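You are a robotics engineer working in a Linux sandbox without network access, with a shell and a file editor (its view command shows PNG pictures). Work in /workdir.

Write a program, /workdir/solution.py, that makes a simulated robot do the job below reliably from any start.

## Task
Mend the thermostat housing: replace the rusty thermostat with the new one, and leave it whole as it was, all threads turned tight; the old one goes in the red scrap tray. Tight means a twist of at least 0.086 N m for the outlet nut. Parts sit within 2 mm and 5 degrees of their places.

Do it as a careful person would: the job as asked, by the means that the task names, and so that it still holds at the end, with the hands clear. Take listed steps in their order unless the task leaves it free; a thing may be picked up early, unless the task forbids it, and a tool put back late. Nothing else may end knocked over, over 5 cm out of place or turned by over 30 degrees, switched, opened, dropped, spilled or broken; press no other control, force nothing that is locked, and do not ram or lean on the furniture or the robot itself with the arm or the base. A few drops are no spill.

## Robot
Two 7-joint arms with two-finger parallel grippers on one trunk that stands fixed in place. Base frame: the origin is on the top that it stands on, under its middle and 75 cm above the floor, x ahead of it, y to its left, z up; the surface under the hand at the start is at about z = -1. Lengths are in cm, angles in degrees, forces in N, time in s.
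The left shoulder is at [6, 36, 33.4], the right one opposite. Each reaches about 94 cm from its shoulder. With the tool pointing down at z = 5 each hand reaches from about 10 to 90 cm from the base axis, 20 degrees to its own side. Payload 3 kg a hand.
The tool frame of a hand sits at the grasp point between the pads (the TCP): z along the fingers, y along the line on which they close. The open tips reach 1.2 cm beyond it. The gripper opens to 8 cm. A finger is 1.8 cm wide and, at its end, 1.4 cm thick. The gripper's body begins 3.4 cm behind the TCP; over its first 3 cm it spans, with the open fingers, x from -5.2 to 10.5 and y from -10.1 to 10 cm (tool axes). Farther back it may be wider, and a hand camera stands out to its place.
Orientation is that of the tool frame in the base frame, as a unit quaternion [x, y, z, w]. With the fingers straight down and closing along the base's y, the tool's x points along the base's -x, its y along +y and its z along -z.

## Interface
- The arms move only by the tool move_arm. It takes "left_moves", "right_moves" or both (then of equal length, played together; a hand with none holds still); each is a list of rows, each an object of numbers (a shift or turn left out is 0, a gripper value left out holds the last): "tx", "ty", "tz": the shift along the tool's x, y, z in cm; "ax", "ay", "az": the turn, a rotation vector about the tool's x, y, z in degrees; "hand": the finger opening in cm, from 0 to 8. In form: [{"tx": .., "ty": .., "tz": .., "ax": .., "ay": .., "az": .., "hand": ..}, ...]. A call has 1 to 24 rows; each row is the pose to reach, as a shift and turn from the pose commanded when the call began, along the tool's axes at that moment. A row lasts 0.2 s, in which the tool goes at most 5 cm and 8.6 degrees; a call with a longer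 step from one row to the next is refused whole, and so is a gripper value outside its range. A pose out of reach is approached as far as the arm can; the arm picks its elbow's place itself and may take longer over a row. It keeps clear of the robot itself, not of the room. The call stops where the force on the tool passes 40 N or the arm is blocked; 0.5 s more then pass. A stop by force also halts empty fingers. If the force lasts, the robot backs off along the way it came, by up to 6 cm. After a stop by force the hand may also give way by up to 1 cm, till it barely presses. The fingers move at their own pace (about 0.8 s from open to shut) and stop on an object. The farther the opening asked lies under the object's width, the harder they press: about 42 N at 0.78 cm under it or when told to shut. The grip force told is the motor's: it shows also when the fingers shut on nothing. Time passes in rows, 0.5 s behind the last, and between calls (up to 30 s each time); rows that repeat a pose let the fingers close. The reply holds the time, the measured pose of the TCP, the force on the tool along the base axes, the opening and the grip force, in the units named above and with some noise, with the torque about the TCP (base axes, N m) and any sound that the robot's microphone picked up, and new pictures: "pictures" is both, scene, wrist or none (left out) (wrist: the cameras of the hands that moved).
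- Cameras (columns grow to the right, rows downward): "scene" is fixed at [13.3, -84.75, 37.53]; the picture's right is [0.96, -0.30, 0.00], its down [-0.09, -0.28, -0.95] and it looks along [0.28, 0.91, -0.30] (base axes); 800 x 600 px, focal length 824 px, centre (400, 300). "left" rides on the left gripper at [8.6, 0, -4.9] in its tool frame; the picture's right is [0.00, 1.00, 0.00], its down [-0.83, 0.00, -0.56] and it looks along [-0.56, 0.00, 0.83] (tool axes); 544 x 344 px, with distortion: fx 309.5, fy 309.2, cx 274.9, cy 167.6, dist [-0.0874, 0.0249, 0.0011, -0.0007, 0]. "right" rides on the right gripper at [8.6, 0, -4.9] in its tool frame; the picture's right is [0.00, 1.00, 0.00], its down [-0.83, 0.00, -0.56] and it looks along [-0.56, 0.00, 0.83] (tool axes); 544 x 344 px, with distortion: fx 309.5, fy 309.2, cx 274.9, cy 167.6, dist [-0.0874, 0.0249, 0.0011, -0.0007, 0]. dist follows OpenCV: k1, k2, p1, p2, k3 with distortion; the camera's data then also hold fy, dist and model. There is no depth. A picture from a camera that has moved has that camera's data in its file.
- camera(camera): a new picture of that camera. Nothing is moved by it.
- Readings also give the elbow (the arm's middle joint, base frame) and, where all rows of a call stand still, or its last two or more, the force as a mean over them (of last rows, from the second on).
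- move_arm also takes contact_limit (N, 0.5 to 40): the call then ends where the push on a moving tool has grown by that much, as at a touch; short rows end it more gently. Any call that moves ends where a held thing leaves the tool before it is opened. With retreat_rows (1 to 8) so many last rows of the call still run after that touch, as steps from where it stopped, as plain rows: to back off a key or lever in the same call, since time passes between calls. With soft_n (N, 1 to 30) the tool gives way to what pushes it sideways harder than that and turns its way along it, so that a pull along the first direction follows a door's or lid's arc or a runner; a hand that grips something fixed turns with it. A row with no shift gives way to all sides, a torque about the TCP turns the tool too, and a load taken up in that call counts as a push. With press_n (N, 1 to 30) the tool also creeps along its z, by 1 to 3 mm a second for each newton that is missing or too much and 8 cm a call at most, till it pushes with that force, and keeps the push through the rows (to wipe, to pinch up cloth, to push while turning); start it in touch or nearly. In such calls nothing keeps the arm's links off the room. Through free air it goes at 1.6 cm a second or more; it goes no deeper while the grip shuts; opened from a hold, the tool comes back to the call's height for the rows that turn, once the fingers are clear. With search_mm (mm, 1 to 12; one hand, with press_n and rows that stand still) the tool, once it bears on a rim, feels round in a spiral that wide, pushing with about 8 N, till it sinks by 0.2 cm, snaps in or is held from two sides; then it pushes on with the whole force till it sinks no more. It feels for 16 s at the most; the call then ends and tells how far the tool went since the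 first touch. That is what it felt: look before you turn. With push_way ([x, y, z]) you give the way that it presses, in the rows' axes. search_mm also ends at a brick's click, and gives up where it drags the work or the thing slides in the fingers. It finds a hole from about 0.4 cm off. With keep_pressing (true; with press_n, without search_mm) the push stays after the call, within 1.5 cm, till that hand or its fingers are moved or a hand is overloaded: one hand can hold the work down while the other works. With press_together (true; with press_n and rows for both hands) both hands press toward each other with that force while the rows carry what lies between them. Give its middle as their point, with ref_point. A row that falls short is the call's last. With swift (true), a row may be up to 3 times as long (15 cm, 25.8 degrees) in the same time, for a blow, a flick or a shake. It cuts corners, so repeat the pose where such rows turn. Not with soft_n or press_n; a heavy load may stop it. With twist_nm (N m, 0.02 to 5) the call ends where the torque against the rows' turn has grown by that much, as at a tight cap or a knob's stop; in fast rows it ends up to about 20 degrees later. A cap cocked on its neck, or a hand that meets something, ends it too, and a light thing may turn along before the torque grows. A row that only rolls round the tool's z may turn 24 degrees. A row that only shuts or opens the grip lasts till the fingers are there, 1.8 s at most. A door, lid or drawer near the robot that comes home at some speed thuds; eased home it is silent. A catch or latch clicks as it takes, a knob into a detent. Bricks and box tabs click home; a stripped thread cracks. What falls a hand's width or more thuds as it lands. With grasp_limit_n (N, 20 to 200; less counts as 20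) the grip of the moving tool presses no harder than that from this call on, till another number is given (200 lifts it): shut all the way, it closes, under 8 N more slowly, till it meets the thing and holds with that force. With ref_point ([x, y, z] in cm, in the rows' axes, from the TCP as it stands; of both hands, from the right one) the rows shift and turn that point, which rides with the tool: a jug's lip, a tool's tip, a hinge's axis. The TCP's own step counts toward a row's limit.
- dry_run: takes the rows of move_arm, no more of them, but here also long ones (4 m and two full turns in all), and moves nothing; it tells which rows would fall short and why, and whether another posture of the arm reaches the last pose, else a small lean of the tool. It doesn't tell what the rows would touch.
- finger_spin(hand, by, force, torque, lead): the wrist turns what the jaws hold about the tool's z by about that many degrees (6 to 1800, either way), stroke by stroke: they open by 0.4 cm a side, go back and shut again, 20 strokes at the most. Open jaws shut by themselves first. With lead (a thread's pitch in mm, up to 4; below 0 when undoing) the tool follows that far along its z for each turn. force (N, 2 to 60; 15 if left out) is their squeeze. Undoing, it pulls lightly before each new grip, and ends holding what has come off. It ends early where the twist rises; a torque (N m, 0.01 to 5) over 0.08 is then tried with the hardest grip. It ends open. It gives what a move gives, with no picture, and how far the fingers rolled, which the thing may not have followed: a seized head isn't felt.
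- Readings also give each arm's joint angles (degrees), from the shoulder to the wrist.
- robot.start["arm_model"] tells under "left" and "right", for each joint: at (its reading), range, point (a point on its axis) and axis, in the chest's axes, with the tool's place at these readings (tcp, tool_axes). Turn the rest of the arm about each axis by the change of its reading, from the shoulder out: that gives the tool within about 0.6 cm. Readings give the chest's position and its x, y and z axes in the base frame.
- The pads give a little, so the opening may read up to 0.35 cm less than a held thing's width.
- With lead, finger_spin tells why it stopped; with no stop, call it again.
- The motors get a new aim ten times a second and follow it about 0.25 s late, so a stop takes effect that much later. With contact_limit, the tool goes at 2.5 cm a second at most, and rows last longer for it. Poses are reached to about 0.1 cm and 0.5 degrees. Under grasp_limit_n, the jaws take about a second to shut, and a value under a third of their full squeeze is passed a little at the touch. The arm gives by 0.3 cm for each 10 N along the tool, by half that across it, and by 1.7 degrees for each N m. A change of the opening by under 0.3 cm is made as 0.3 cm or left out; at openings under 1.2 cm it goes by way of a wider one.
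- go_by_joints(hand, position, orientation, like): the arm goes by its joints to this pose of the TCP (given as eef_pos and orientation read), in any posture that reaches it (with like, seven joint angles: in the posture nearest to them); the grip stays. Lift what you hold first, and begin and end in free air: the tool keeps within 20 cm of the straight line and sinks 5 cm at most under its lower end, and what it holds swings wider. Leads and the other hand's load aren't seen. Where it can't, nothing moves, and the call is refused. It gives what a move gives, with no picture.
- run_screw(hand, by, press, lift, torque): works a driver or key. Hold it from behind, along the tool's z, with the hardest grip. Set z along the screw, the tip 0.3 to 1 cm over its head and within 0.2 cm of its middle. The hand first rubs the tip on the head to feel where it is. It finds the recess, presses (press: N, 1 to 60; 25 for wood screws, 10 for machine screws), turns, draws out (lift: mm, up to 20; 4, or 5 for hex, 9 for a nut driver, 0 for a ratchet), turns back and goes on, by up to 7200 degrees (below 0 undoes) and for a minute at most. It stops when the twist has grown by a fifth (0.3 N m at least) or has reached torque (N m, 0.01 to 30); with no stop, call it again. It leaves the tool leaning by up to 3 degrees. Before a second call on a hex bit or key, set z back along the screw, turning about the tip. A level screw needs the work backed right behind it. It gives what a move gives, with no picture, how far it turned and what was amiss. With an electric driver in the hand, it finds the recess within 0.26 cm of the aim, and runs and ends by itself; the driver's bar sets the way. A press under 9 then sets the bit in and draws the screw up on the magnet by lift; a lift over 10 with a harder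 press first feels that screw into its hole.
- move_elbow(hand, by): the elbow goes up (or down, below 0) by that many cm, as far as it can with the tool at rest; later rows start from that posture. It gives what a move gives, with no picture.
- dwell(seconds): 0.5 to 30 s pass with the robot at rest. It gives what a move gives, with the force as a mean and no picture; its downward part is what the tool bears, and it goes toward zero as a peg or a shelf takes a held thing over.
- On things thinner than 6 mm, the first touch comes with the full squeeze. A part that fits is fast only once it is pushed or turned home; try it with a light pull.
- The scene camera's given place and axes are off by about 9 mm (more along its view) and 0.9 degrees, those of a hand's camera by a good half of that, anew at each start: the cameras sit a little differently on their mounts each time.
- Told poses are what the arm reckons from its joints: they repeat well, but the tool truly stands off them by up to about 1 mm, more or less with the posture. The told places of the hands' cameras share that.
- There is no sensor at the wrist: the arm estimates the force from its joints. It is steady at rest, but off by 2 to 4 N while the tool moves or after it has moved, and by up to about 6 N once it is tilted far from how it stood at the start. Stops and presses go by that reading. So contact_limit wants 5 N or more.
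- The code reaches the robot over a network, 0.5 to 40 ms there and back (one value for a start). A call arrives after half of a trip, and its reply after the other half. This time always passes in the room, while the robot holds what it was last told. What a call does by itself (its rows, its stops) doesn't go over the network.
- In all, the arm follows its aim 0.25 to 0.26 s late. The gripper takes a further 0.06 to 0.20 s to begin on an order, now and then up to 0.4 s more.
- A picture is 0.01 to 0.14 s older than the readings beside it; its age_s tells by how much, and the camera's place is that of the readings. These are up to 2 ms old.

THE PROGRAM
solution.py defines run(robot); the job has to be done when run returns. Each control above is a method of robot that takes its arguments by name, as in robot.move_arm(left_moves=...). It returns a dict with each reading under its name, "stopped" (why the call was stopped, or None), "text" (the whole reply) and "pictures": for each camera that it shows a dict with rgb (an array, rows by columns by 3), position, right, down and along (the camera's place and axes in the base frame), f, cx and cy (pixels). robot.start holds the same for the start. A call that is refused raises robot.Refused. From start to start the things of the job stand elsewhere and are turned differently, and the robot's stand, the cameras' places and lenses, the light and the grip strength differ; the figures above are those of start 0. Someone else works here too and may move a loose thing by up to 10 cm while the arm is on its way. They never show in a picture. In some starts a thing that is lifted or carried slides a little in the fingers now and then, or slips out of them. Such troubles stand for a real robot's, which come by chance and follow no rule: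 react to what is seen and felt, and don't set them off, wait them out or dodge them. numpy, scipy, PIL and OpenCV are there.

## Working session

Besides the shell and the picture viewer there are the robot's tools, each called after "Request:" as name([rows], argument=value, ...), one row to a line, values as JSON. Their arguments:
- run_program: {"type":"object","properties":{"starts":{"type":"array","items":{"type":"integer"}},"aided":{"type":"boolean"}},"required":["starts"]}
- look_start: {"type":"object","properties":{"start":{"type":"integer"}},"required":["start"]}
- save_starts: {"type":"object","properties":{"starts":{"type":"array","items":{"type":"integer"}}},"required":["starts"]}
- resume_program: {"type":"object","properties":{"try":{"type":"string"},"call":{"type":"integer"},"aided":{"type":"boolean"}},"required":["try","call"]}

Start 0 reads:
clock: 0.0
left_eef_pos: [45.69, 16.17, 34.94]
left_orientation: [0.0, 1.0, 0.0, 0.0]
left_wrist_force: [0.2, 0.2, 0.0]
left_ft_torque: [-0.04, 0.0, 0.02]
left_finger_gap: 8.0
left_grasp_force: 0.0
left_joint angles: [51.2, -20.3, -22.8, 135.9, -8.6, 63.3, 33.6]
left_elbow: [6.1, 41.01, 65.69]
right_eef_pos: [50.35, -26.3, 27.68]
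right_orientation: [0.0, 1.0, 0.0, 0.0]
right_wrist_force: [0.0, 0.0, 0.0]
right_ft_torque: [0.0, -0.01, 0.01]
right_finger_gap: 8.0
right_grasp_force: 0.0
right_joint angles: [5.9, -12.1, 6.3, 140.8, 1.7, 51.2, 11.0]
right_elbow: [7.3, -34.89, 66.01]
chest position: [-0.01, -0.01, 33.41]
chest axes: [[1.0, 0.0, 0.0], [0.0, 1.0, 0.0], [0.0, 0.0, 1.0]]
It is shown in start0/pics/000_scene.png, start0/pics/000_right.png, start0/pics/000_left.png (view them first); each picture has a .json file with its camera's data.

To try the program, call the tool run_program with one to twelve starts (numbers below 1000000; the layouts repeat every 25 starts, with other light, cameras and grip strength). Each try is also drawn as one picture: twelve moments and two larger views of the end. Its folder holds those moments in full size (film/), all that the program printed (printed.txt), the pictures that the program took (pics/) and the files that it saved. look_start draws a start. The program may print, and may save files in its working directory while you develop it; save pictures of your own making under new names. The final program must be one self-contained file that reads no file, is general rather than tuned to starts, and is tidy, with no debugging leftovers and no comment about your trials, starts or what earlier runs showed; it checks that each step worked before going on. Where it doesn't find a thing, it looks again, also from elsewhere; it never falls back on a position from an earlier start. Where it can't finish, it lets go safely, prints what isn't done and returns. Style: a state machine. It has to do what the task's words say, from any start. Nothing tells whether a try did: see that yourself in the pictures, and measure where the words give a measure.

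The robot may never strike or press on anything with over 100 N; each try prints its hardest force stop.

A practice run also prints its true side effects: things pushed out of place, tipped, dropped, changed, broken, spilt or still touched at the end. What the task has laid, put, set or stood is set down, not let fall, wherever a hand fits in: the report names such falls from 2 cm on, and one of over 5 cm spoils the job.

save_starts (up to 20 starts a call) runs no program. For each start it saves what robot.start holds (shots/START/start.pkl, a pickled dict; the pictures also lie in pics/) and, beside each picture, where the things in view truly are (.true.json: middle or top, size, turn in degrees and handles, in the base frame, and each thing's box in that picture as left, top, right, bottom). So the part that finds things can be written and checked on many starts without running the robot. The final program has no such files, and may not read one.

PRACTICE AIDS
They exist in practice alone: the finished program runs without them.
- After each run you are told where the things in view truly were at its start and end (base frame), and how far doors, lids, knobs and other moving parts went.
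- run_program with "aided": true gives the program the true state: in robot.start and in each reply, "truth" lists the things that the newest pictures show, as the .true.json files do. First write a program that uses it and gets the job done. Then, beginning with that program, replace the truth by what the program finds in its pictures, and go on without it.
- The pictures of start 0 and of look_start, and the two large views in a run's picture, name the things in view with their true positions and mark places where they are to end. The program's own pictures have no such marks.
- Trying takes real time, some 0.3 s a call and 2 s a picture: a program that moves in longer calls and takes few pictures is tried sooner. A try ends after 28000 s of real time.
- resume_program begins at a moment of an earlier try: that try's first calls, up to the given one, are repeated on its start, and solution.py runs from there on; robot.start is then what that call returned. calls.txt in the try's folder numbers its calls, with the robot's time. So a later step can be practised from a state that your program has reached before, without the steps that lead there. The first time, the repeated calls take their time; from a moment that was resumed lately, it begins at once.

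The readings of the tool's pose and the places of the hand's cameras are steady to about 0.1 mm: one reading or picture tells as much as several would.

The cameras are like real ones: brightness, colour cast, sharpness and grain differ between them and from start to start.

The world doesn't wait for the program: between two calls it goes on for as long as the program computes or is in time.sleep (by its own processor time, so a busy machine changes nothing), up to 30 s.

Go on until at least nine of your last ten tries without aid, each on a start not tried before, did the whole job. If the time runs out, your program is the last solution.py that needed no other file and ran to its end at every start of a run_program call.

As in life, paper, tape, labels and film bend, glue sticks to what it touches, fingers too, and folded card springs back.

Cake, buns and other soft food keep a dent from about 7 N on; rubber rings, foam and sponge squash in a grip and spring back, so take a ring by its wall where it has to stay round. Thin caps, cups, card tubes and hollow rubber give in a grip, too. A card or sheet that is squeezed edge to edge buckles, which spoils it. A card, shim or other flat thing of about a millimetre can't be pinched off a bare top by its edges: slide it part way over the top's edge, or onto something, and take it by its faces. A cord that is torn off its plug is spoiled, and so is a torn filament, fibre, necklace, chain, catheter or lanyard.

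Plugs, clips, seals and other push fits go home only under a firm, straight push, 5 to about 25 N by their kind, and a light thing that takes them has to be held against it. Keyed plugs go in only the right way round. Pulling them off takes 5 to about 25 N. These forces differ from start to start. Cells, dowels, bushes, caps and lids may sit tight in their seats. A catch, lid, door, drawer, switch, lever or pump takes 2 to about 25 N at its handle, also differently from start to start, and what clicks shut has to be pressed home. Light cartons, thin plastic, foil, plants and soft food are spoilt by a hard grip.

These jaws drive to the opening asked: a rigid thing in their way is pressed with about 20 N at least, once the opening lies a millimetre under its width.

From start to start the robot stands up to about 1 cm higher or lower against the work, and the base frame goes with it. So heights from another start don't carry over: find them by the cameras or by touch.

```bash
cd /workdir; ls -laR . | head -50; cat start0/pics/*.json; nproc; free -g; python3 -V
```

```text
.:
total 16
drwxr-xr-x  4 agent agent 4096 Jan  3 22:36 .
drwxr-xr-x 22 root  root  4096 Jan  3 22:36 ..
drwxr-xr-x  2 agent agent 4096 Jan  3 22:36 pics
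drwxr-xr-x  3 agent agent 4096 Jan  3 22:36 start0

./pics:
total 8
drwxr-xr-x 2 agent agent 4096 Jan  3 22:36 .
drwxr-xr-x 4 agent agent 4096 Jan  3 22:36 ..

./start0:
total 12
drwxr-xr-x 3 agent agent 4096 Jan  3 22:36 .
drwxr-xr-x 4 agent agent 4096 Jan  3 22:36 ..
drwxr-xr-x 2 agent agent 4096 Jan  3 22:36 pics

./start0/pics:
total 1108
drwxr-xr-x 2 agent agent   4096 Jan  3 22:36 .
drwxr-xr-x 3 agent agent   4096 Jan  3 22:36 ..
-rw-r--r-- 1 agent agent    270 Jan  1  1970 000_left.json
-rw-r--r-- 1 agent agent 239835 Jan  1  1970 000_left.png
-rw-r--r-- 1 agent agent    268 Jan  1  1970 000_right.json
-rw-r--r-- 1 agent agent 211438 Jan  1  1970 000_right.png
-rw-r--r-- 1 agent agent    194 Jan  1  1970 000_scene.json
-rw-r--r-- 1 agent agent 656214 Jan  1  1970 000_scene.png
{"position": [37.05, 16.12, 39.87], "right": [-0.0005, 1.0, -0.0003], "down": [0.8267, 0.0007, 0.5626], "along": [0.5626, -0.0, -0.8267], "f": 309.5, "cx": 274.9, "cy": 167.6, "fy": 309.2, "dist": [-0.0874, 0.0249, 0.0011, -0.0007, 0], "model": "radial", "age_s": 0.128}{"position": [41.8, -26.34, 32.64], "right": [-0.0003, 1.0, 0.0], "down": [0.8264, 0.0003, 0.5632], "along": [0.5632, 0.0002, -0.8264], "f": 309.5, "cx": 274.9, "cy": 167.6, "fy": 309.2, "dist": [-0.0874, 0.0249, 0.0011, -0.0007, 0], "model": "radial", "age_s": 0.111}{"position": [13.3, -84.75, 37.53], "right": [0.9553, -0.2956, 0.0], "down": [-0.0877, -0.2833, -0.955], "along": [0.2823, 0.9123, -0.2965], "f": 824.2, "cx": 400.0, "cy": 300.0, "age_s": 0.135}2
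               total        used        free      shared  buff/cache   available
Mem:               3           0           3           0           0           3
Swap:              0           0           0
Python 3.13.15
```

View /workdir/start0/pics/000_scene.png

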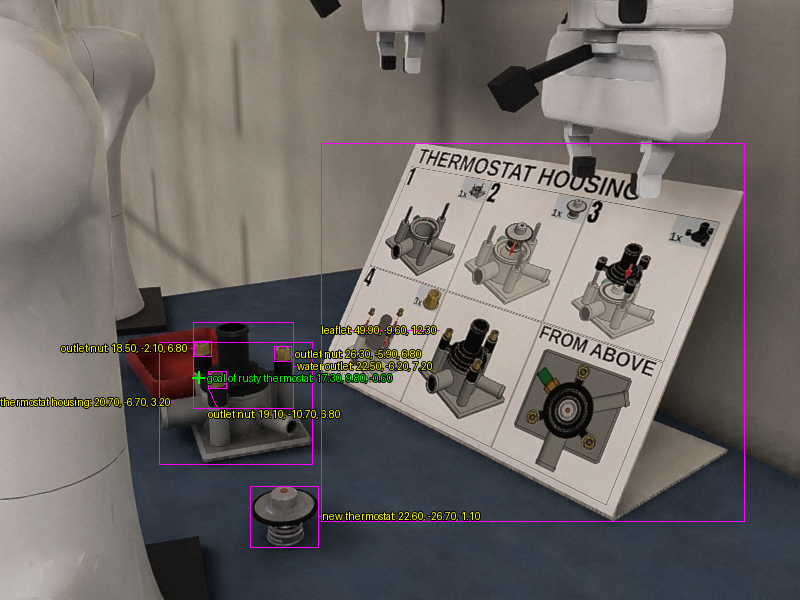

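View /workdir/start0/pics/000_right.png

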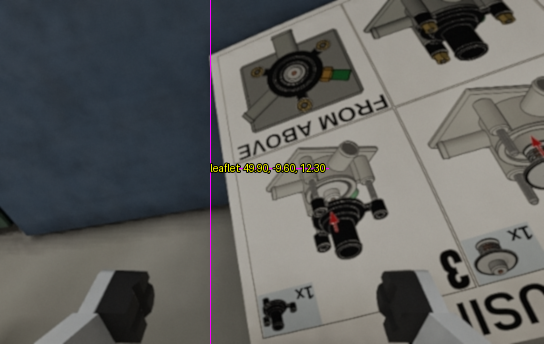

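View /workdir/start0/pics/000_left.png

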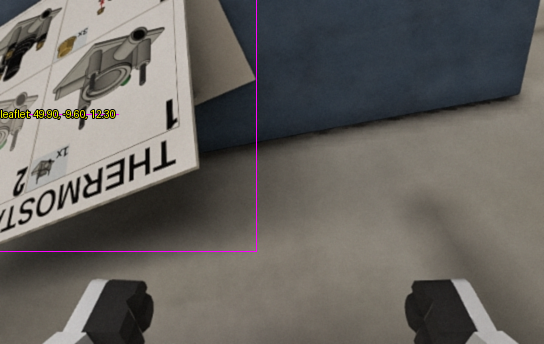

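Request:
save_starts(starts=[0,1,2,3,4,5,6,7,8,9,10,11,12,13,14,15,16,17,18,19])

```text
shots/0: start.pkl, pics/000_scene.true.json, pics/000_right.true.json, pics/000_left.true.json
shots/1: start.pkl, pics/000_scene.true.json, pics/000_right.true.json, pics/000_left.true.json
shots/2: start.pkl, pics/000_scene.true.json, pics/000_right.true.json, pics/000_left.true.json
shots/3: start.pkl, pics/000_scene.true.json, pics/000_right.true.json, pics/000_left.true.json
shots/4: start.pkl, pics/000_scene.true.json, pics/000_right.true.json, pics/000_left.true.json
shots/5: start.pkl, pics/000_scene.true.json, pics/000_right.true.json, pics/000_left.true.json
shots/6: start.pkl, pics/000_scene.true.json, pics/000_right.true.json, pics/000_left.true.json
shots/7: start.pkl, pics/000_scene.true.json, pics/000_right.true.json, pics/000_left.true.json
shots/8: start.pkl, pics/000_scene.true.json, pics/000_right.true.json, pics/000_left.true.json
shots/9: start.pkl, pics/000_scene.true.json, pics/000_right.true.json, pics/000_left.true.json
shots/10: start.pkl, pics/000_scene.true.json, pics/000_right.true.json, pics/000_left.true.json
shots/11: start.pkl, pics/000_scene.true.json, pics/000_right.true.json, pics/000_left.true.json
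start 12: the simulator could not run this start; take another
shots/13: start.pkl, pics/000_scene.true.json, pics/000_right.true.json, pics/000_left.true.json
shots/14: start.pkl, pics/000_scene.true.json, pics/000_right.true.json, pics/000_left.true.json
shots/15: start.pkl, pics/000_scene.true.json, pics/000_right.true.json, pics/000_left.true.json
shots/16: start.pkl, pics/000_scene.true.json, pics/000_right.true.json, pics/000_left.true.json
shots/17: start.pkl, pics/000_scene.true.json, pics/000_right.true.json, pics/000_left.true.json
shots/18: start.pkl, pics/000_scene.true.json, pics/000_right.true.json, pics/000_left.true.json
shots/19: start.pkl, pics/000_scene.true.json, pics/000_right.true.json, pics/000_left.true.json
```

```bash
cd /workdir; ls -R shots | head -30; ls pics | head; cat shots/0/pics/*.true.json
```

```text
shots:
0
1
10
11
13
14
15
16
17
18
19
2
3
4
5
6
7
8
9

shots/0:
pics
start.pkl

shots/0/pics:
000_left.json
000_left.png
000_left.true.json
000_right.json
{"time_s": 0.0, "things": [{"name": "thermostat housing", "centre": [20.7, -6.7, 3.2], "size": [13.9, 13.7, 8.3], "yaw": -86.0, "tilt": 0, "foot_top_z": [-1.0, 7.3]}, {"name": "new thermostat", "centre": [22.6, -26.7, 1.1], "size": [5.4, 5.4, 4.1], "yaw": 70.0, "tilt": 0, "foot_top_z": [-1.0, 3.2]}, {"name": "water outlet", "centre": [22.5, -6.2, 7.2], "size": [10.6, 9.4, 6.0], "yaw": -86.0, "tilt": 0, "foot_top_z": [4.2, 10.2]}, {"name": "outlet nut", "centre": [26.3, -5.9, 6.8], "size": [1.7, 1.7, 1.1], "yaw": -86.0, "tilt": 0, "foot_top_z": [6.2, 7.3]}, {"name": "outlet nut", "centre": [18.5, -2.1, 6.8], "size": [1.7, 1.7, 1.1], "yaw": -86.0, "tilt": 0, "foot_top_z": [6.2, 7.3]}, {"name": "outlet nut", "centre": [19.1, -10.7, 6.8], "size": [1.7, 1.7, 1.1], "yaw": -86.0, "tilt": 0, "foot_top_z":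 [6.2, 7.3]}, {"name": "scrap", "top": [17.3, 9.8, -0.6], "size": [14.4, 10.4], "yaw": -78.0}, {"name": "leaflet", "centre": [49.9, -9.6, 12.3], "size": [42.0, 19.3, 26.5], "yaw": -67.0, "tilt": 0, "foot_top_z": [-1.0, 25.6], "box": [-8, -17, 256, 251]}]}{"time_s": 0.0, "things": [{"name": "thermostat housing", "centre": [20.7, -6.7, 3.2], "size": [13.9, 13.7, 8.3], "yaw": -86.0, "tilt": 0, "foot_top_z": [-1.0, 7.3]}, {"name": "new thermostat", "centre": [22.6, -26.7, 1.1], "size": [5.4, 5.4, 4.1], "yaw": 70.0, "tilt": 0, "foot_top_z": [-1.0, 3.2]}, {"name": "water outlet", "centre": [22.5, -6.2, 7.2], "size": [10.6, 9.4, 6.0], "yaw": -86.0, "tilt": 0, "foot_top_z": [4.2, 10.2]}, {"name": "outlet nut", "centre": [26.3, -5.9, 6.8], "size": [1.7, 1.7, 1.1], "yaw": -86.0, "tilt": 0, "foot_top_z": [6.2, 7.3]}, {"name": "outlet nut", "centre": [18.5, -2.1, 6.8], "size": [1.7, 1.7, 1.1], "yaw": -86.0, "tilt": 0, "foot_top_z": [6.2, 7.3]}, {"name": "outlet nut", "centre": [19.1, -10.7, 6.8], "size": [1.7, 1.7, 1.1], "yaw": -86.0, "tilt": 0, "foot_top_z": [6.2, 7.3]}, {"name": "scrap", "top": [17.3, 9.8, -0.6], "size": [14.4, 10.4], "yaw": -78.0}, {"name": "leaflet", "centre": [49.9, -9.6, 12.3], "size": [42.0, 19.3, 26.5], "yaw": -67.0, "tilt": 0, "foot_top_z": [-1.0, 25.6], "box": [210, -17, 554, 353]}]}{"time_s": 0.0, "things": [{"name": "thermostat housing", "centre": [20.7, -6.7, 3.2], "size": [13.9, 13.7, 8.3], "yaw": -86.0, "tilt": 0, "foot_top_z": [-1.0, 7.3], "box": [159, 342, 312, 464]}, {"name": "new thermostat", "centre": [22.6, -26.7, 1.1], "size": [5.4, 5.4, 4.1], "yaw": 70.0, "tilt": 0, "foot_top_z": [-1.0, 3.2], "box": [250, 486, 318, 547]}, {"name": "water outlet", "centre": [22.5, -6.2, 7.2], "size": [10.6, 9.4, 6.0], "yaw": -86.0, "tilt": 0, "foot_top_z": [4.2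, 10.2], "box": [193, 322, 293, 408]}, {"name": "outlet nut", "centre": [26.3, -5.9, 6.8], "size": [1.7, 1.7, 1.1], "yaw": -86.0, "tilt": 0, "foot_top_z": [6.2, 7.3], "box": [274, 346, 291, 361]}, {"name": "outlet nut", "centre": [18.5, -2.1, 6.8], "size": [1.7, 1.7, 1.1], "yaw": -86.0, "tilt": 0, "foot_top_z": [6.2, 7.3], "box": [194, 341, 211, 356]}, {"name": "outlet nut", "centre": [19.1, -10.7, 6.8], "size": [1.7, 1.7, 1.1], "yaw": -86.0, "tilt": 0, "foot_top_z": [6.2, 7.3], "box": [208, 371, 226, 388]}, {"name": "scrap", "top": [17.3, 9.8, -0.6], "size": [14.4, 10.4], "yaw": -78.0}, {"name": "leaflet", "centre": [49.9, -9.6, 12.3], "size": [42.0, 19.3, 26.5], "yaw": -67.0, "tilt": 0, "foot_top_z": [-1.0, 25.6], "box": [321, 143, 744, 521]}]}
```

Request:
save_starts(starts=[20,21,22,23,24,37,25,26])

```text
shots/20: start.pkl, pics/000_scene.true.json, pics/000_right.true.json, pics/000_left.true.json
shots/21: start.pkl, pics/000_scene.true.json, pics/000_right.true.json, pics/000_left.true.json
shots/22: start.pkl, pics/000_scene.true.json, pics/000_right.true.json, pics/000_left.true.json
shots/23: start.pkl, pics/000_scene.true.json, pics/000_right.true.json, pics/000_left.true.json
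shots/24: start.pkl, pics/000_scene.true.json, pics/000_right.true.json, pics/000_left.true.json
shots/37: start.pkl, pics/000_scene.true.json, pics/000_right.true.json, pics/000_left.true.json
shots/25: start.pkl, pics/000_scene.true.json, pics/000_right.true.json, pics/000_left.true.json
shots/26: start.pkl, pics/000_scene.true.json, pics/000_right.true.json, pics/000_left.true.json
```

```bash
cd /workdir; cat > /tmp/list.py <<'E'
import json,glob,pickle,os
for s in sorted(int(x) for x in os.listdir('shots')):
    t=json.load(open(f'shots/{s}/pics/000_scene.true.json'))['things']
    st=pickle.load(open(f'shots/{s}/start.pkl','rb'))
    print('== start',s,'L',st['left_eef_pos'],'R',st['right_eef_pos'],'cam',st['pictures']['scene']['position'],st['pictures']['scene']['along'], st['pictures']['scene']['f'])
    for x in t:
        print('   ',x['name'],x.get('centre',x.get('top')),x['size'],x['yaw'],x.get('foot_top_z'),x.get('box'))
E
python3 /tmp/list.py
```

```text
== start 0 L [45.69, 16.17, 34.94] R [50.35, -26.3, 27.68] cam [ 13.3  -84.75  37.53] [ 0.2823  0.9123 -0.2965] 824.2
    thermostat housing [20.7, -6.7, 3.2] [13.9, 13.7, 8.3] -86.0 [-1.0, 7.3] [159, 342, 312, 464]
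    new thermostat [22.6, -26.7, 1.1] [5.4, 5.4, 4.1] 70.0 [-1.0, 3.2] [250, 486, 318, 547]
    water outlet [22.5, -6.2, 7.2] [10.6, 9.4, 6.0] -86.0 [4.2, 10.2] [193, 322, 293, 408]
    outlet nut [26.3, -5.9, 6.8] [1.7, 1.7, 1.1] -86.0 [6.2, 7.3] [274, 346, 291, 361]
    outlet nut [18.5, -2.1, 6.8] [1.7, 1.7, 1.1] -86.0 [6.2, 7.3] [194, 341, 211, 356]
    outlet nut [19.1, -10.7, 6.8] [1.7, 1.7, 1.1] -86.0 [6.2, 7.3] [208, 371, 226, 388]
    scrap [17.3, 9.8, -0.6] [14.4, 10.4] -78.0 None None
    leaflet [49.9, -9.6, 12.3] [42.0, 19.3, 26.5] -67.0 [-1.0, 25.6] [321, 143, 744, 521]
== start 1 L [48.48, 1.58, 32.25] R [57.32, -36.01, 24.11] cam [-41.38  48.18  53.82] [ 0.6375 -0.6169 -0.4615] 824.2
    thermostat housing [20.0, -12.0, 3.9] [13.9, 13.7, 8.3] -72.0 [-0.3, 8.0] [324, 298, 456, 404]
    new thermostat [33.2, -25.9, 1.8] [5.4, 5.4, 4.1] 172.0 [-0.3, 3.9] [388, 269, 427, 303]
    water outlet [21.6, -11.0, 7.9] [10.6, 9.4, 6.0] -72.0 [4.9, 10.9] [350, 282, 439, 360]
    outlet nut [25.2, -9.8, 7.5] [1.7, 1.7, 1.1] -72.0 [6.9, 8.0] [351, 299, 365, 313]
    outlet nut [16.7, -8.1, 7.5] [1.7, 1.7, 1.1] -72.0 [6.9, 8.0] [389, 329, 405, 344]
    outlet nut [19.5, -16.3, 7.5] [1.7, 1.7, 1.1] -72.0 [6.9, 8.0] [423, 297, 438, 311]
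    scrap [15.0, 21.2, 0.1] [14.4, 10.4] -80.0 None None
    leaflet [50.0, -8.7, 13.0] [42.0, 19.3, 26.5] -75.0 [-0.3, 26.3] [87, 77, 373, 390]
== start 2 L [56.22, 1.76, 34.49] R [50.4, -43.39, 31.83] cam [-60.87  68.41  38.76] [ 0.68   -0.7036 -0.2063] 824.2
    thermostat housing [19.2, -11.5, 3.6] [13.9, 13.7, 8.3] -105.0 [-0.6, 7.7] [328, 345, 423, 425]
    new thermostat [22.9, -30.5, 1.5] [5.4, 5.4, 4.1] 130.0 [-0.6, 3.6] [455, 350, 474, 376]
    water outlet [21.1, -11.6, 7.6] [10.6, 9.4, 6.0] -105.0 [4.6, 10.6] [361, 330, 428, 385]
    outlet nut [24.7, -12.6, 7.2] [1.7, 1.7, 1.1] -105.0 [6.6, 7.7] [364, 344, 375, 354]
    outlet nut [18.6, -6.4, 7.2] [1.7, 1.7, 1.1] -105.0 [6.6, 7.7] [362, 360, 374, 371]
    outlet nut [16.3, -14.8, 7.2] [1.7, 1.7, 1.1] -105.0 [6.6, 7.7] [415, 351, 427, 362]
    scrap [19.8, 11.5, -0.2] [14.4, 10.4] -87.0 None None
    leaflet [47.7, -26.1, 12.7] [42.0, 19.3, 26.5] -80.0 [-0.6, 26.0] [211, 197, 437, 392]
== start 3 L [31.25, 46.29, 34.74] R [48.03, 6.78, 25.63] cam [-23.81 -47.3   32.37] [ 0.471   0.8525 -0.2266] 742.6
    thermostat housing [11.6, 15.7, 3.5] [13.9, 13.7, 8.3] -48.0 [-0.7, 7.6] [395, 377, 464, 494]
    new thermostat [16.4, -3.9, 1.4] [5.4, 5.4, 4.1] -3.0 [-0.7, 3.5] [519, 497, 585, 557]
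    water outlet [12.7, 17.3, 7.5] [10.6, 9.4, 6.0] -48.0 [4.5, 10.5] [363, 360, 430, 425]
    outlet nut [15.5, 19.8, 7.0] [1.7, 1.7, 1.1] -48.0 [6.5, 7.6] [403, 376, 410, 390]
    outlet nut [12.8, 11.6, 7.0] [1.7, 1.7, 1.1] -48.0 [6.5, 7.6] [411, 403, 429, 418]
    scrap [25.7, 36.3, -0.3] [14.4, 10.4] -96.0 None None
    leaflet [51.0, 16.9, 12.6] [42.0, 19.3, 26.5] -84.0 [-0.7, 25.8] [487, 187, 800, 480]
    red scrap tray [25.7, 36.3, 0.8] [15.0, 11.0, 3.0] -96.0 [-0.7, 2.3] [353, 353, 466, 408]
== start 4 L [55.62, -6.3, 34.19] R [40.66, -53.86, 34.4] cam [   9.39 -129.47   64.43] [ 0.1237  0.9072 -0.4021] 824.2
    thermostat housing [21.7, -21.9, 3.7] [13.9, 13.7, 8.3] -59.0 [-0.5, 7.8] [342, 349, 448, 435]
    new thermostat [27.1, -37.0, 1.6] [5.4, 5.4, 4.1] 109.0 [-0.5, 3.7] [421, 435, 462, 472]
    water outlet [23.1, -20.6, 7.7] [10.6, 9.4, 6.0] -59.0 [4.7, 10.7] [352, 337, 422, 398]
    outlet nut [26.3, -18.6, 7.3] [1.7, 1.7, 1.1] -59.0 [6.7, 7.8] [410, 348, 421, 359]
    outlet nut [17.7, -18.8, 7.3] [1.7, 1.7, 1.1] -59.0 [6.7, 7.8] [353, 352, 364, 363]
    outlet nut [22.1, -26.2, 7.3] [1.7, 1.7, 1.1] -59.0 [6.7, 7.8] [388, 373, 400, 385]
    scrap [17.6, 10.2, -0.1] [14.4, 10.4] -77.0 None None
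    leaflet [43.4, -2.7, 12.8] [42.0, 19.3, 26.5] -66.0 [-0.5, 26.0] [390, 167, 627, 413]
== start 5 L [38.68, 54.88, 25.84] R [48.26, 5.25, 25.01] cam [-57.62 -51.96  64.45] [ 0.689   0.5597 -0.4605] 824.2
    thermostat housing [18.1, 12.6, 3.8] [13.9, 13.7, 8.3] -154.0 [-0.4, 7.9] [338, 323, 443, 401]
    new thermostat [10.3, -10.1, 1.7] [5.4, 5.4, 4.1] -71.0 [-0.4, 3.8] [467, 432, 513, 473]
    water outlet [19.3, 11.1, 7.8] [10.6, 9.4, 6.0] -154.0 [4.8, 10.8] [369, 296, 434, 354]
    outlet nut [20.9, 7.7, 7.4] [1.7, 1.7, 1.1] -154.0 [6.8, 7.9] [421, 322, 434, 334]
    scrap [29.1, 39.6, 0.0] [14.4, 10.4] -105.0 None None
    leaflet [44.5, -4.2, 12.9] [42.0, 19.3, 26.5] -107.0 [-0.4, 26.2] [450, 135, 707, 428]
    red scrap tray [29.1, 39.6, 1.1] [15.0, 11.0, 3.0] -105.0 [-0.4, 2.6] [259, 251, 330, 312]
== start 6 L [47.58, -9.32, 28.2] R [42.99, -50.74, 26.88] cam [ -9.96 -12.54 104.67] [ 0.2061  0.0987 -0.9735] 577.1
    thermostat housing [7.6, -14.6, 4.1] [13.9, 13.7, 8.3] -22.0 [0.0, 8.3] [394, 296, 483, 383]
    new thermostat [26.5, -10.4, 2.0] [5.4, 5.4, 4.1] -109.0 [0.0, 4.1] [454, 229, 483, 256]
    water outlet [7.9, -12.7, 8.2] [10.6, 9.4, 6.0] -22.0 [5.2, 11.2] [419, 311, 478, 371]
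    outlet nut [9.3, -9.2, 7.7] [1.7, 1.7, 1.1] -22.0 [7.2, 8.3] [420, 311, 430, 321]
    outlet nut [2.5, -14.5, 7.7] [1.7, 1.7, 1.1] -22.0 [7.2, 8.3] [432, 359, 441, 369]
    outlet nut [10.5, -17.8, 7.7] [1.7, 1.7, 1.1] -22.0 [7.2, 8.3] [468, 326, 478, 336]
    rusty thermostat [7.5, -13.8, 4.2] [5.4, 5.4, 4.1] -22.0 [2.2, 6.3] [439, 330, 452, 341]
    scrap [11.4, 13.3, 0.4] [14.4, 10.4] -81.0 None None
    leaflet [44.8, -17.0, 13.2] [42.0, 19.3, 26.5] -87.0 [0.0, 26.5] [418, 56, 716, 262]
== start 7 L [6.89, 77.92, 35.11] R [48.16, 5.79, 26.1] cam [ 21.   203.93  49.48] [ 0.1192 -0.8776 -0.4644] 717.2
    thermostat housing [26.0, 119.1, 3.3] [13.9, 13.7, 8.3] -138.0 [-0.8, 7.5] [375, 275, 493, 369]
    new thermostat [42.0, 118.5, 1.2] [5.4, 5.4, 4.1] -80.0 [-0.8, 3.3] [311, 305, 349, 339]
    water outlet [27.6, 118.0, 7.4] [10.6, 9.4, 6.0] -138.0 [4.4, 10.4] [410, 264, 483, 329]
    outlet nut [30.1, 115.2, 6.9] [1.7, 1.7, 1.1] -138.0 [6.4, 7.5] [411, 274, 423, 286]
    outlet nut [28.3, 123.7, 6.9] [1.7, 1.7, 1.1] -138.0 [6.4, 7.5] [417, 302, 430, 315]
    outlet nut [21.9, 117.9, 6.9] [1.7, 1.7, 1.1] -138.0 [6.4, 7.5] [469, 286, 482, 298]
    scrap [40.3, 150.3, -0.4] [14.4, 10.4] -96.0 None None
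    leaflet [48.8, 0.5, 12.4] [42.0, 19.3, 26.5] -96.0 [-0.8, 25.7] [342, 27, 443, 151]
    cylinder head [18.1, 3.8, 6.4] [20.0, 16.4, 14.4] -96.0 [-0.8, 13.6] [471, 77, 535, 146]
    camshaft [22.2, -23.9, 2.8] [22.7, 5.6, 5.6] -96.0 [0.0, 5.6] [478, 91, 500, 112]
== start 8 L [52.34, 30.04, 25.93] R [46.73, -12.89, 33.38] cam [-10.25  -1.01  87.38] [ 0.3348 -0.0583 -0.9405] 405.9
    thermostat housing [20.3, -2.4, 3.2] [13.9, 13.7, 8.3] -116.0 [-1.0, 7.3] [353, 272, 420, 335]
    new thermostat [11.7, -22.4, 1.1] [5.4, 5.4, 4.1] 146.0 [-1.0, 3.2] [468, 315, 492, 339]
    water outlet [22.2, -2.8, 7.2] [10.6, 9.4, 6.0] -116.0 [4.2, 10.2] [357, 273, 404, 318]
    outlet nut [25.6, -4.5, 6.8] [1.7, 1.7, 1.1] -116.0 [6.2, 7.3] [387, 270, 394, 278]
    outlet nut [20.8, 2.7, 6.8] [1.7, 1.7, 1.1] -116.0 [6.2, 7.3] [358, 295, 365, 304]
    outlet nut [17.0, -5.1, 6.8] [1.7, 1.7, 1.1] -116.0 [6.2, 7.3] [396, 306, 404, 314]
    scrap [19.6, 18.7, -0.6] [14.4, 10.4] -88.0 None None
    leaflet [44.7, 0.2, 12.3] [42.0, 19.3, 26.5] -85.0 [-1.0, 25.5] [238, 108, 452, 273]
    red scrap tray [19.6, 18.7, 0.5] [15.0, 11.0, 3.0] -88.0 [-1.0, 2.0] [259, 295, 331, 354]
== start 9 L [50.5, 12.2, 34.55] R [45.06, -33.28, 25.55] cam [-10.09  -1.21  87.51] [ 0.3522 -0.0717 -0.9332] 391.7
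    thermostat housing [21.9, -11.5, 4.0] [13.9, 13.7, 8.3] -99.0 [-0.1, 8.2] [391, 270, 449, 332]
    new thermostat [9.5, -22.5, 2.0] [5.4, 5.4, 4.1] -90.0 [-0.1, 4.0] [468, 332, 492, 355]
    water outlet [23.8, -11.3, 8.1] [10.6, 9.4, 6.0] -99.0 [5.1, 11.1] [397, 272, 444, 311]
    outlet nut [27.6, -11.9, 7.6] [1.7, 1.7, 1.1] -99.0 [7.1, 8.2] [415, 269, 422, 276]
    outlet nut [20.8, -6.5, 7.6] [1.7, 1.7, 1.1] -99.0 [7.1, 8.2] [398, 300, 405, 308]
    outlet nut [19.5, -15.1, 7.6] [1.7, 1.7, 1.1] -99.0 [7.1, 8.2] [436, 298, 444, 306]
    scrap [24.7, 16.0, 0.3] [14.4, 10.4] -99.0 None None
    leaflet [48.5, -13.6, 13.2] [42.0, 19.3, 26.5] -91.0 [-0.1, 26.4] [304, 113, 499, 257]
    red scrap tray [24.7, 16.0, 1.4] [15.0, 11.0, 3.0] -99.0 [-0.1, 2.9] [270, 291, 338, 339]
== start 10 L [34.56, 52.12, 25.09] R [47.88, 7.94, 24.8] cam [-6.68  5.24 97.7 ] [ 0.2226  0.0653 -0.9727] 621.3
    thermostat housing [10.4, 17.0, 3.7] [13.9, 13.7, 8.3] -31.0 [-0.4, 7.9] [301, 277, 404, 376]
    new thermostat [15.1, -2.2, 1.6] [5.4, 5.4, 4.1] -39.0 [-0.4, 3.7] [469, 317, 503, 351]
    water outlet [10.9, 18.8, 7.8] [10.6, 9.4, 6.0] -31.0 [4.8, 10.8] [325, 293, 392, 360]
    outlet nut [12.9, 22.1, 7.3] [1.7, 1.7, 1.1] -31.0 [6.8, 7.9] [326, 290, 337, 302]
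    outlet nut [5.3, 17.8, 7.3] [1.7, 1.7, 1.1] -31.0 [6.8, 7.9] [337, 346, 348, 358]
    outlet nut [12.8, 13.4, 7.3] [1.7, 1.7, 1.1] -31.0 [6.8, 7.9] [380, 307, 392, 319]
    rusty thermostat [10.3, 17.8, 3.8] [5.4, 5.4, 4.1] -31.0 [1.8, 5.9] [345, 312, 360, 323]
    scrap [22.1, 38.9, 0.0] [14.4, 10.4] -92.0 None None
    leaflet [49.5, 12.5, 12.8] [42.0, 19.3, 26.5] -83.0 [-0.4, 26.1] [324, 0, 602, 198]
    red scrap tray [22.1, 38.9, 1.1] [15.0, 11.0, 3.0] -92.0 [-0.4, 2.6] [206, 180, 309, 268]
== start 11 L [48.44, -2.99, 27.01] R [40.17, -53.84, 25.69] cam [-12.   -10.12 101.95] [ 0.3434 -0.0311 -0.9387] 759.3
    thermostat housing [22.2, -18.7, 3.7] [13.9, 13.7, 8.3] -42.0 [-0.5, 7.8] [367, 263, 479, 377]
    new thermostat [7.0, -11.3, 1.6] [5.4, 5.4, 4.1] -28.0 [-0.5, 3.7] [370, 411, 411, 453]
    water outlet [23.1, -17.0, 7.7] [10.6, 9.4, 6.0] -42.0 [4.7, 10.7] [393, 282, 471, 354]
    outlet nut [25.6, -14.2, 7.2] [1.7, 1.7, 1.1] -42.0 [6.7, 7.8] [393, 279, 406, 292]
    outlet nut [17.4, -16.9, 7.2] [1.7, 1.7, 1.1] -42.0 [6.7, 7.8] [420, 335, 433, 349]
    outlet nut [23.9, -22.7, 7.2] [1.7, 1.7, 1.1] -42.0 [6.7, 7.8] [458, 286, 470, 299]
    rusty thermostat [22.3, -17.9, 3.8] [5.4, 5.4, 4.1] -42.0 [1.7, 5.9] [423, 299, 438, 306]
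    scrap [21.3, 19.6, -0.1] [14.4, 10.4] -93.0 None None
    leaflet [45.1, -4.1, 12.8] [42.0, 19.3, 26.5] -90.0 [-0.5, 26.0] [131, 33, 471, 258]
    red scrap tray [21.3, 19.6, 1.0] [15.0, 11.0, 3.0] -93.0 [-0.5, 2.5] [96, 308, 216, 393]
== start 13 L [34.93, 53.13, 32.78] R [58.18, 9.78, 26.65] cam [ 60.58 -63.36  36.29] [-0.5162  0.8144 -0.2651] 824.2
    thermostat housing [19.3, 17.7, 3.5] [13.9, 13.7, 8.3] 43.0 [-0.7, 7.6] [413, 302, 541, 398]
    new thermostat [0.6, 16.2, 1.4] [5.4, 5.4, 4.1] 59.0 [-0.7, 3.5] [325, 324, 367, 361]
    water outlet [17.7, 18.8, 7.5] [10.6, 9.4, 6.0] 43.0 [4.5, 10.5] [438, 286, 529, 351]
    outlet nut [15.1, 21.5, 7.1] [1.7, 1.7, 1.1] 43.0 [6.5, 7.6] [460, 301, 465, 312]
    outlet nut [17.0, 13.1, 7.1] [1.7, 1.7, 1.1] 43.0 [6.5, 7.6] [439, 321, 454, 334]
    outlet nut [23.4, 19.0, 7.1] [1.7, 1.7, 1.1] 43.0 [6.5, 7.6] [513, 316, 528, 329]
    scrap [10.4, -11.9, -0.3] [14.4, 10.4] 91.0 None None
== start 14 L [55.68, -6.67, 27.6] R [36.06, -53.2, 30.19] cam [ -0.74  -5.25 105.5 ] [ 0.1833  0.0593 -0.9813] 680.2
    thermostat housing [15.5, -17.3, 3.2] [13.9, 13.7, 8.3] -125.0 [-0.9, 7.4] [465, 300, 566, 404]
    new thermostat [32.4, -11.2, 1.2] [5.4, 5.4, 4.1] 113.0 [-0.9, 3.2] [489, 229, 523, 262]
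    water outlet [17.2, -18.0, 7.3] [10.6, 9.4, 6.0] -125.0 [4.3, 10.3] [479, 323, 550, 391]
    outlet nut [20.4, -20.2, 6.8] [1.7, 1.7, 1.1] -125.0 [6.3, 7.4] [538, 324, 550, 335]
    outlet nut [16.6, -12.3, 6.8] [1.7, 1.7, 1.1] -125.0 [6.3, 7.4] [481, 331, 492, 342]
    outlet nut [11.7, -19.5, 6.8] [1.7, 1.7, 1.1] -125.0 [6.3, 7.4] [517, 377, 529, 389]
    rusty thermostat [16.2, -17.3, 3.4] [5.4, 5.4, 4.1] -125.0 [1.3, 5.4] [513, 341, 526, 355]
    scrap [23.3, 26.6, -0.5] [14.4, 10.4] -94.0 None None
    leaflet [52.5, 8.3, 12.3] [42.0, 19.3, 26.5] -91.0 [-0.9, 25.6] [294, 18, 592, 195]
== start 15 L [56.76, -3.19, 31.1] R [45.36, -48.79, 27.07] cam [ -5.91   2.98 100.42] [ 0.2788 -0.2364 -0.9308] 565.5
    thermostat housing [9.4, -20.1, 3.9] [13.9, 13.7, 8.3] -67.0 [-0.3, 8.0] [396, 315, 484, 404]
    new thermostat [24.4, -46.2, 1.8] [5.4, 5.4, 4.1] -147.0 [-0.3, 3.9] [479, 206, 507, 230]
    water outlet [10.9, -18.9, 7.9] [10.6, 9.4, 6.0] -67.0 [4.9, 10.9] [412, 333, 473, 388]
    outlet nut [14.4, -17.5, 7.5] [1.7, 1.7, 1.1] -67.0 [6.9, 8.0] [413, 334, 423, 344]
    outlet nut [5.8, -16.4, 7.5] [1.7, 1.7, 1.1] -67.0 [6.9, 8.0] [442, 375, 452, 385]
    outlet nut [9.2, -24.4, 7.5] [1.7, 1.7, 1.1] -67.0 [6.9, 8.0] [463, 331, 473, 341]
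    rusty thermostat [9.8, -19.4, 4.0] [5.4, 5.4, 4.1] -67.0 [1.9, 6.1] [438, 345, 451, 353]
    scrap [21.1, 7.2, 0.1] [14.4, 10.4] -102.0 None None
    leaflet [44.0, -22.3, 13.0] [42.0, 19.3, 26.5] -95.0 [-0.3, 26.3] [185, 70, 449, 322]
== start 16 L [54.96, 5.57, 27.77] R [44.4, -51.79, 35.9] cam [-45.08  79.21  47.02] [ 0.5313 -0.8044 -0.2658] 824.2
    thermostat housing [18.0, -11.3, 4.1] [13.9, 13.7, 8.3] -146.0 [-0.1, 8.2] [328, 362, 422, 424]
    new thermostat [18.9, -29.1, 2.0] [5.4, 5.4, 4.1] 17.0 [-0.1, 4.1] [420, 349, 446, 378]
    water outlet [19.4, -12.6, 8.1] [10.6, 9.4, 6.0] -146.0 [5.1, 11.1] [337, 334, 413, 386]
    outlet nut [20.9, -7.1, 7.7] [1.7, 1.7, 1.1] -146.0 [7.1, 8.2] [337, 362, 350, 373]
    outlet nut [13.7, -11.9, 7.7] [1.7, 1.7, 1.1] -146.0 [7.1, 8.2] [400, 361, 412, 372]
    scrap [20.5, 8.0, 0.3] [14.4, 10.4] -93.0 None None
    leaflet [47.3, -20.4, 13.2] [42.0, 19.3, 26.5] -91.0 [-0.1, 26.4] [175, 188, 383, 399]
    red scrap tray [20.5, 8.0, 1.4] [15.0, 11.0, 3.0] -93.0 [-0.1, 2.9] [242, 410, 343, 491]
== start 17 L [39.26, 54.52, 27.75] R [55.22, 9.4, 29.8] cam [-39.18 -43.71  32.98] [ 0.7334  0.6317 -0.2513] 712.8
    thermostat housing [15.4, 11.0, 3.5] [13.9, 13.7, 8.3] -120.0 [-0.6, 7.7] [327, 318, 426, 413]
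    new thermostat [11.5, -20.8, 1.4] [5.4, 5.4, 4.1] -92.0 [-0.6, 3.5] [555, 454, 621, 511]
    water outlet [17.2, 10.5, 7.6] [10.6, 9.4, 6.0] -120.0 [4.6, 10.6] [329, 299, 407, 349]
    outlet nut [20.5, 8.6, 7.1] [1.7, 1.7, 1.1] -120.0 [6.5, 7.6] [392, 321, 406, 333]
    outlet nut [16.1, 16.1, 7.1] [1.7, 1.7, 1.1] -120.0 [6.5, 7.6] [326, 317, 336, 329]
    leaflet [44.2, -12.4, 12.6] [42.0, 19.3, 26.5] -106.0 [-0.6, 25.9] [482, 152, 800, 427]
    red scrap tray [25.6, 29.3, 0.9] [15.0, 11.0, 3.0] -103.0 [-0.6, 2.4] [260, 306, 345, 355]
== start 18 L [48.34, -3.7, 26.76] R [42.32, -52.2, 24.31] cam [-54.12  34.11  40.5 ] [ 0.7922 -0.522  -0.3161] 824.2
    thermostat housing [10.1, -17.2, 3.4] [13.9, 13.7, 8.3] -101.0 [-0.8, 7.5] [414, 343, 540, 449]
    new thermostat [20.4, 6.1, 1.3] [5.4, 5.4, 4.1] -129.0 [-0.8, 3.4] [208, 411, 261, 458]
    water outlet [12.0, -17.1, 7.4] [10.6, 9.4, 6.0] -101.0 [4.4, 10.4] [433, 328, 526, 406]
    outlet nut [15.7, -17.8, 7.0] [1.7, 1.7, 1.1] -101.0 [6.4, 7.5] [441, 342, 455, 356]
    outlet nut [9.1, -12.2, 7.0] [1.7, 1.7, 1.1] -101.0 [6.4, 7.5] [434, 372, 451, 387]
    outlet nut [7.5, -20.7, 7.0] [1.7, 1.7, 1.1] -101.0 [6.4, 7.5] [509, 359, 525, 374]
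    scrap [13.8, 19.0, -0.4] [14.4, 10.4] -81.0 None None
    leaflet [45.0, 2.6, 12.5] [42.0, 19.3, 26.5] -78.0 [-0.8, 25.8] [0, 143, 356, 447]
== start 19 L [39.12, 54.64, 27.1] R [57.77, 0.72, 27.45] cam [  0.94  22.35 101.51] [ 0.1402 -0.0749 -0.9873] 569.9
    thermostat housing [16.3, 13.7, 3.3] [13.9, 13.7, 8.3] -68.0 [-0.9, 7.4] [366, 241, 456, 331]
    new thermostat [20.6, -4.9, 1.2] [5.4, 5.4, 4.1] 59.0 [-0.9, 3.3] [485, 203, 515, 233]
    water outlet [17.8, 14.7, 7.3] [10.6, 9.4, 6.0] -68.0 [4.3, 10.3] [387, 257, 448, 318]
    outlet nut [21.3, 16.1, 6.9] [1.7, 1.7, 1.1] -68.0 [6.3, 7.4] [387, 257, 397, 268]
    outlet nut [12.8, 17.4, 6.9] [1.7, 1.7, 1.1] -68.0 [6.3, 7.4] [404, 306, 414, 316]
    outlet nut [16.0, 9.4, 6.9] [1.7, 1.7, 1.1] -68.0 [6.3, 7.4] [438, 267, 448, 277]
    rusty thermostat [16.7, 14.3, 3.4] [5.4, 5.4, 4.1] -68.0 [1.3, 5.5] [407, 275, 422, 285]
    scrap [27.3, 36.6, -0.5] [14.4, 10.4] -101.0 None None
    leaflet [48.7, -5.7, 12.4] [42.0, 19.3, 26.5] -100.0 [-0.9, 25.6] [285, 0, 558, 171]
    red scrap tray [27.3, 36.6, 0.6] [15.0, 11.0, 3.0] -101.0 [-0.9, 2.1] [228, 252, 323, 332]
== start 20 L [51.36, 22.29, 25.04] R [44.44, -19.43, 24.99] cam [-30.53  56.2   41.  ] [ 0.5858 -0.7679 -0.2592] 824.2
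    thermostat housing [20.0, -4.9, 3.6] [13.9, 13.7, 8.3] -100.0 [-0.6, 7.7] [268, 396, 421, 517]
    new thermostat [21.8, -21.1, 1.5] [5.4, 5.4, 4.1] 101.0 [-0.6, 3.6] [408, 395, 452, 433]
    water outlet [22.0, -4.8, 7.6] [10.6, 9.4, 6.0] -100.0 [4.6, 10.6] [311, 378, 405, 462]
    outlet nut [25.7, -5.5, 7.2] [1.7, 1.7, 1.1] -100.0 [6.6, 7.7] [312, 395, 327, 410]
    outlet nut [19.1, 0.1, 7.2] [1.7, 1.7, 1.1] -100.0 [6.6, 7.7] [323, 426, 340, 442]
    outlet nut [17.5, -8.4, 7.2] [1.7, 1.7, 1.1] -100.0 [6.6, 7.7] [388, 403, 404, 418]
    leaflet [46.0, -7.5, 12.7] [42.0, 19.3, 26.5] -86.0 [-0.6, 26.0] [66, 190, 369, 486]
    red scrap tray [20.6, 20.0, 0.9] [15.0, 11.0, 3.0] -90.0 [-0.6, 2.4] [173, 510, 269, 600]
== start 21 L [46.81, 12.69, 35.0] R [56.19, -40.86, 28.57] cam [ -7.52 -17.61 101.69] [ 0.2698  0.2684 -0.9248] 686.1
    thermostat housing [21.6, -8.4, 3.7] [13.9, 13.7, 8.3] -112.0 [-0.4, 7.9] [449, 320, 551, 419]
    new thermostat [3.1, -16.3, 1.6] [5.4, 5.4, 4.1] 147.0 [-0.4, 3.7] [431, 479, 469, 519]
    water outlet [23.5, -8.7, 7.8] [10.6, 9.4, 6.0] -112.0 [4.8, 10.8] [466, 335, 539, 401]
    outlet nut [27.0, -10.0, 7.3] [1.7, 1.7, 1.1] -112.0 [6.8, 7.9] [527, 338, 539, 350]
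    outlet nut [21.6, -3.3, 7.3] [1.7, 1.7, 1.1] -112.0 [6.8, 7.9] [468, 332, 480, 344]
    outlet nut [18.4, -11.3, 7.3] [1.7, 1.7, 1.1] -112.0 [6.8, 7.9] [494, 385, 506, 397]
    rusty thermostat [22.4, -8.2, 3.8] [5.4, 5.4, 4.1] -112.0 [1.8, 5.9] [497, 350, 510, 358]
    scrap [19.8, 18.9, 0.0] [14.4, 10.4] -90.0 None None
    leaflet [43.8, 4.1, 12.8] [42.0, 19.3, 26.5] -86.0 [-0.4, 26.1] [395, 36, 720, 353]
    red scrap tray [19.8, 18.9, 1.1] [15.0, 11.0, 3.0] -90.0 [-0.4, 2.6] [308, 215, 416, 318]
== start 22 L [55.67, -5.87, 32.72] R [33.53, -49.44, 25.58] cam [  4.93 -94.62  46.25] [ 0.1878  0.9034 -0.3855] 824.2
    thermostat housing [19.7, -18.5, 3.7] [13.9, 13.7, 8.3] -153.0 [-0.5, 7.8] [345, 330, 487, 463]
    new thermostat [22.0, -38.8, 1.6] [5.4, 5.4, 4.1] -160.0 [-0.5, 3.7] [441, 488, 504, 545]
    water outlet [20.9, -20.0, 7.7] [10.6, 9.4, 6.0] -153.0 [4.7, 10.7] [350, 318, 447, 399]
    outlet nut [22.6, -23.3, 7.3] [1.7, 1.7, 1.1] -153.0 [6.7, 7.8] [429, 365, 446, 381]
    outlet nut [23.1, -14.7, 7.3] [1.7, 1.7, 1.1] -153.0 [6.7, 7.8] [422, 329, 430, 344]
    outlet nut [15.4, -18.6, 7.3] [1.7, 1.7, 1.1] -153.0 [6.7, 7.8] [351, 350, 367, 366]
    leaflet [42.9, -1.2, 12.8] [42.0, 19.3, 26.5] -81.0 [-0.5, 26.0] [419, 104, 710, 425]
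== start 23 L [45.12, 44.59, 31.13] R [61.7, 2.49, 29.29] cam [ 33.58  -7.95 112.8 ] [-0.1968  0.0296 -0.98  ] 824.2
    thermostat housing [16.5, 10.7, 3.2] [13.9, 13.7, 8.3] 119.0 [-1.0, 7.3] [450, 265, 568, 379]
    new thermostat [-1.4, 19.8, 1.1] [5.4, 5.4, 4.1] 123.0 [-1.0, 3.2] [541, 172, 580, 209]
    water outlet [15.1, 9.4, 7.2] [10.6, 9.4, 6.0] 119.0 [4.2, 10.2] [486, 281, 564, 362]
    outlet nut [11.8, 7.5, 6.8] [1.7, 1.7, 1.1] 119.0 [6.2, 7.3] [489, 281, 502, 294]
    outlet nut [20.4, 7.4, 6.8] [1.7, 1.7, 1.1] 119.0 [6.2, 7.3] [500, 346, 513, 359]
    outlet nut [16.2, 15.0, 6.8] [1.7, 1.7, 1.1] 119.0 [6.2, 7.3] [551, 305, 564, 319]
    rusty thermostat [16.1, 10.0, 3.3] [5.4, 5.4, 4.1] 119.0 [1.2, 5.4] [514, 308, 529, 322]
    scrap [3.3, -13.8, -0.6] [14.4, 10.4] -173.0 None None
== start 24 L [55.0, 25.6, 33.25] R [44.63, -19.03, 34.12] cam [-41.33 -45.01  46.84] [ 0.6649  0.644  -0.3784] 824.2
    thermostat housing [23.4, -3.9, 3.6] [13.9, 13.7, 8.3] -78.0 [-0.5, 7.8] [475, 362, 622, 483]
    new thermostat [13.0, -22.4, 1.5] [5.4, 5.4, 4.1] 177.0 [-0.5, 3.6] [626, 532, 692, 591]
    water outlet [25.1, -3.1, 7.7] [10.6, 9.4, 6.0] -78.0 [4.7, 10.7] [493, 350, 589, 432]
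    outlet nut [28.8, -2.3, 7.2] [1.7, 1.7, 1.1] -78.0 [6.7, 7.8] [566, 361, 574, 375]
    outlet nut [20.5, 0.3, 7.2] [1.7, 1.7, 1.1] -78.0 [6.7, 7.8] [494, 378, 510, 393]
    outlet nut [22.4, -8.1, 7.2] [1.7, 1.7, 1.1] -78.0 [6.7, 7.8] [571, 398, 588, 414]
    leaflet [46.0, 0.0, 12.7] [42.0, 19.3, 26.5] -101.0 [-0.5, 26.0] [463, 140, 779, 470]
== start 25 L [46.07, 15.26, 34.75] R [52.73, -34.41, 28.2] cam [ 17.64 -91.25  36.43] [ 0.2383  0.9361 -0.2586] 824.2
    thermostat housing [20.7, -6.7, 3.5] [13.9, 13.7, 8.3] -86.0 [-0.7, 7.6] [169, 343, 310, 455]
    new thermostat [22.6, -26.7, 1.4] [5.4, 5.4, 4.1] 70.0 [-0.7, 3.5] [239, 472, 303, 529]
    water outlet [22.5, -6.2, 7.5] [10.6, 9.4, 6.0] -86.0 [4.5, 10.5] [204, 324, 296, 402]
    outlet nut [26.3, -5.9, 7.1] [1.7, 1.7, 1.1] -86.0 [6.5, 7.6] [279, 348, 295, 362]
    outlet nut [18.5, -2.1, 7.1] [1.7, 1.7, 1.1] -86.0 [6.5, 7.6] [205, 342, 220, 356]
    outlet nut [19.1, -10.7, 7.1] [1.7, 1.7, 1.1] -86.0 [6.5, 7.6] [212, 368, 229, 383]
    scrap [17.3, 9.8, -0.3] [14.4, 10.4] -78.0 None None
    leaflet [49.9, -9.6, 12.6] [42.0, 19.3, 26.5] -67.0 [-0.7, 25.8] [330, 161, 721, 519]
== start 26 L [55.39, 8.14, 27.65] R [45.84, -39.17, 33.83] cam [ -1.31 -10.84  99.93] [ 0.173   0.0735 -0.9822] 817.2
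    thermostat housing [20.0, -12.0, 3.6] [13.9, 13.7, 8.3] -72.0 [-0.5, 7.8] [405, 225, 523, 343]
    new thermostat [33.2, -25.9, 1.5] [5.4, 5.4, 4.1] 172.0 [-0.5, 3.6] [587, 211, 631, 253]
    water outlet [21.6, -11.0, 7.7] [10.6, 9.4, 6.0] -72.0 [4.7, 10.7] [417, 223, 508, 307]
    outlet nut [25.2, -9.8, 7.2] [1.7, 1.7, 1.1] -72.0 [6.6, 7.7] [459, 223, 474, 237]
    outlet nut [16.7, -8.1, 7.2] [1.7, 1.7, 1.1] -72.0 [6.6, 7.7] [418, 283, 433, 297]
    outlet nut [19.5, -16.3, 7.2] [1.7, 1.7, 1.1] -72.0 [6.6, 7.7] [493, 288, 508, 303]
    rusty thermostat [20.5, -11.4, 3.7] [5.4, 5.4, 4.1] -72.0 [1.7, 5.8] [455, 262, 475, 275]
    scrap [15.0, 21.2, -0.1] [14.4, 10.4] -80.0 None None
    leaflet [50.0, -8.7, 12.7] [42.0, 19.3, 26.5] -75.0 [-0.5, 26.0] [356, 0, 750, 162]
== start 37 L [35.23, 52.78, 29.21] R [53.1, 8.45, 34.87] cam [-72.25 -47.34  59.06] [ 0.7237  0.5807 -0.3729] 824.2
    thermostat housing [8.2, 16.5, 3.3] [13.9, 13.7, 8.3] -68.0 [-0.9, 7.4] [342, 366, 445, 433]
    new thermostat [11.5, -7.4, 1.2] [5.4, 5.4, 4.1] 20.0 [-0.9, 3.3] [536, 434, 579, 471]
    water outlet [9.8, 17.6, 7.3] [10.6, 9.4, 6.0] -68.0 [4.3, 10.3] [353, 340, 426, 398]
    outlet nut [13.3, 19.0, 6.9] [1.7, 1.7, 1.1] -68.0 [6.3, 7.4] [406, 347, 410, 358]
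    outlet nut [4.7, 20.2, 6.9] [1.7, 1.7, 1.1] -68.0 [6.3, 7.4] [353, 365, 366, 377]
    outlet nut [8.0, 12.2, 6.9] [1.7, 1.7, 1.1] -68.0 [6.3, 7.4] [413, 373, 426, 385]
    scrap [24.6, 41.8, -0.5] [14.4, 10.4] -98.0 None None
    leaflet [49.6, 22.5, 12.4] [42.0, 19.3, 26.5] -104.0 [-0.9, 25.6] [399, 152, 639, 373]
    red scrap tray [24.6, 41.8, 0.6] [15.0, 11.0, 3.0] -98.0 [-0.9, 2.1] [321, 301, 390, 356]
```

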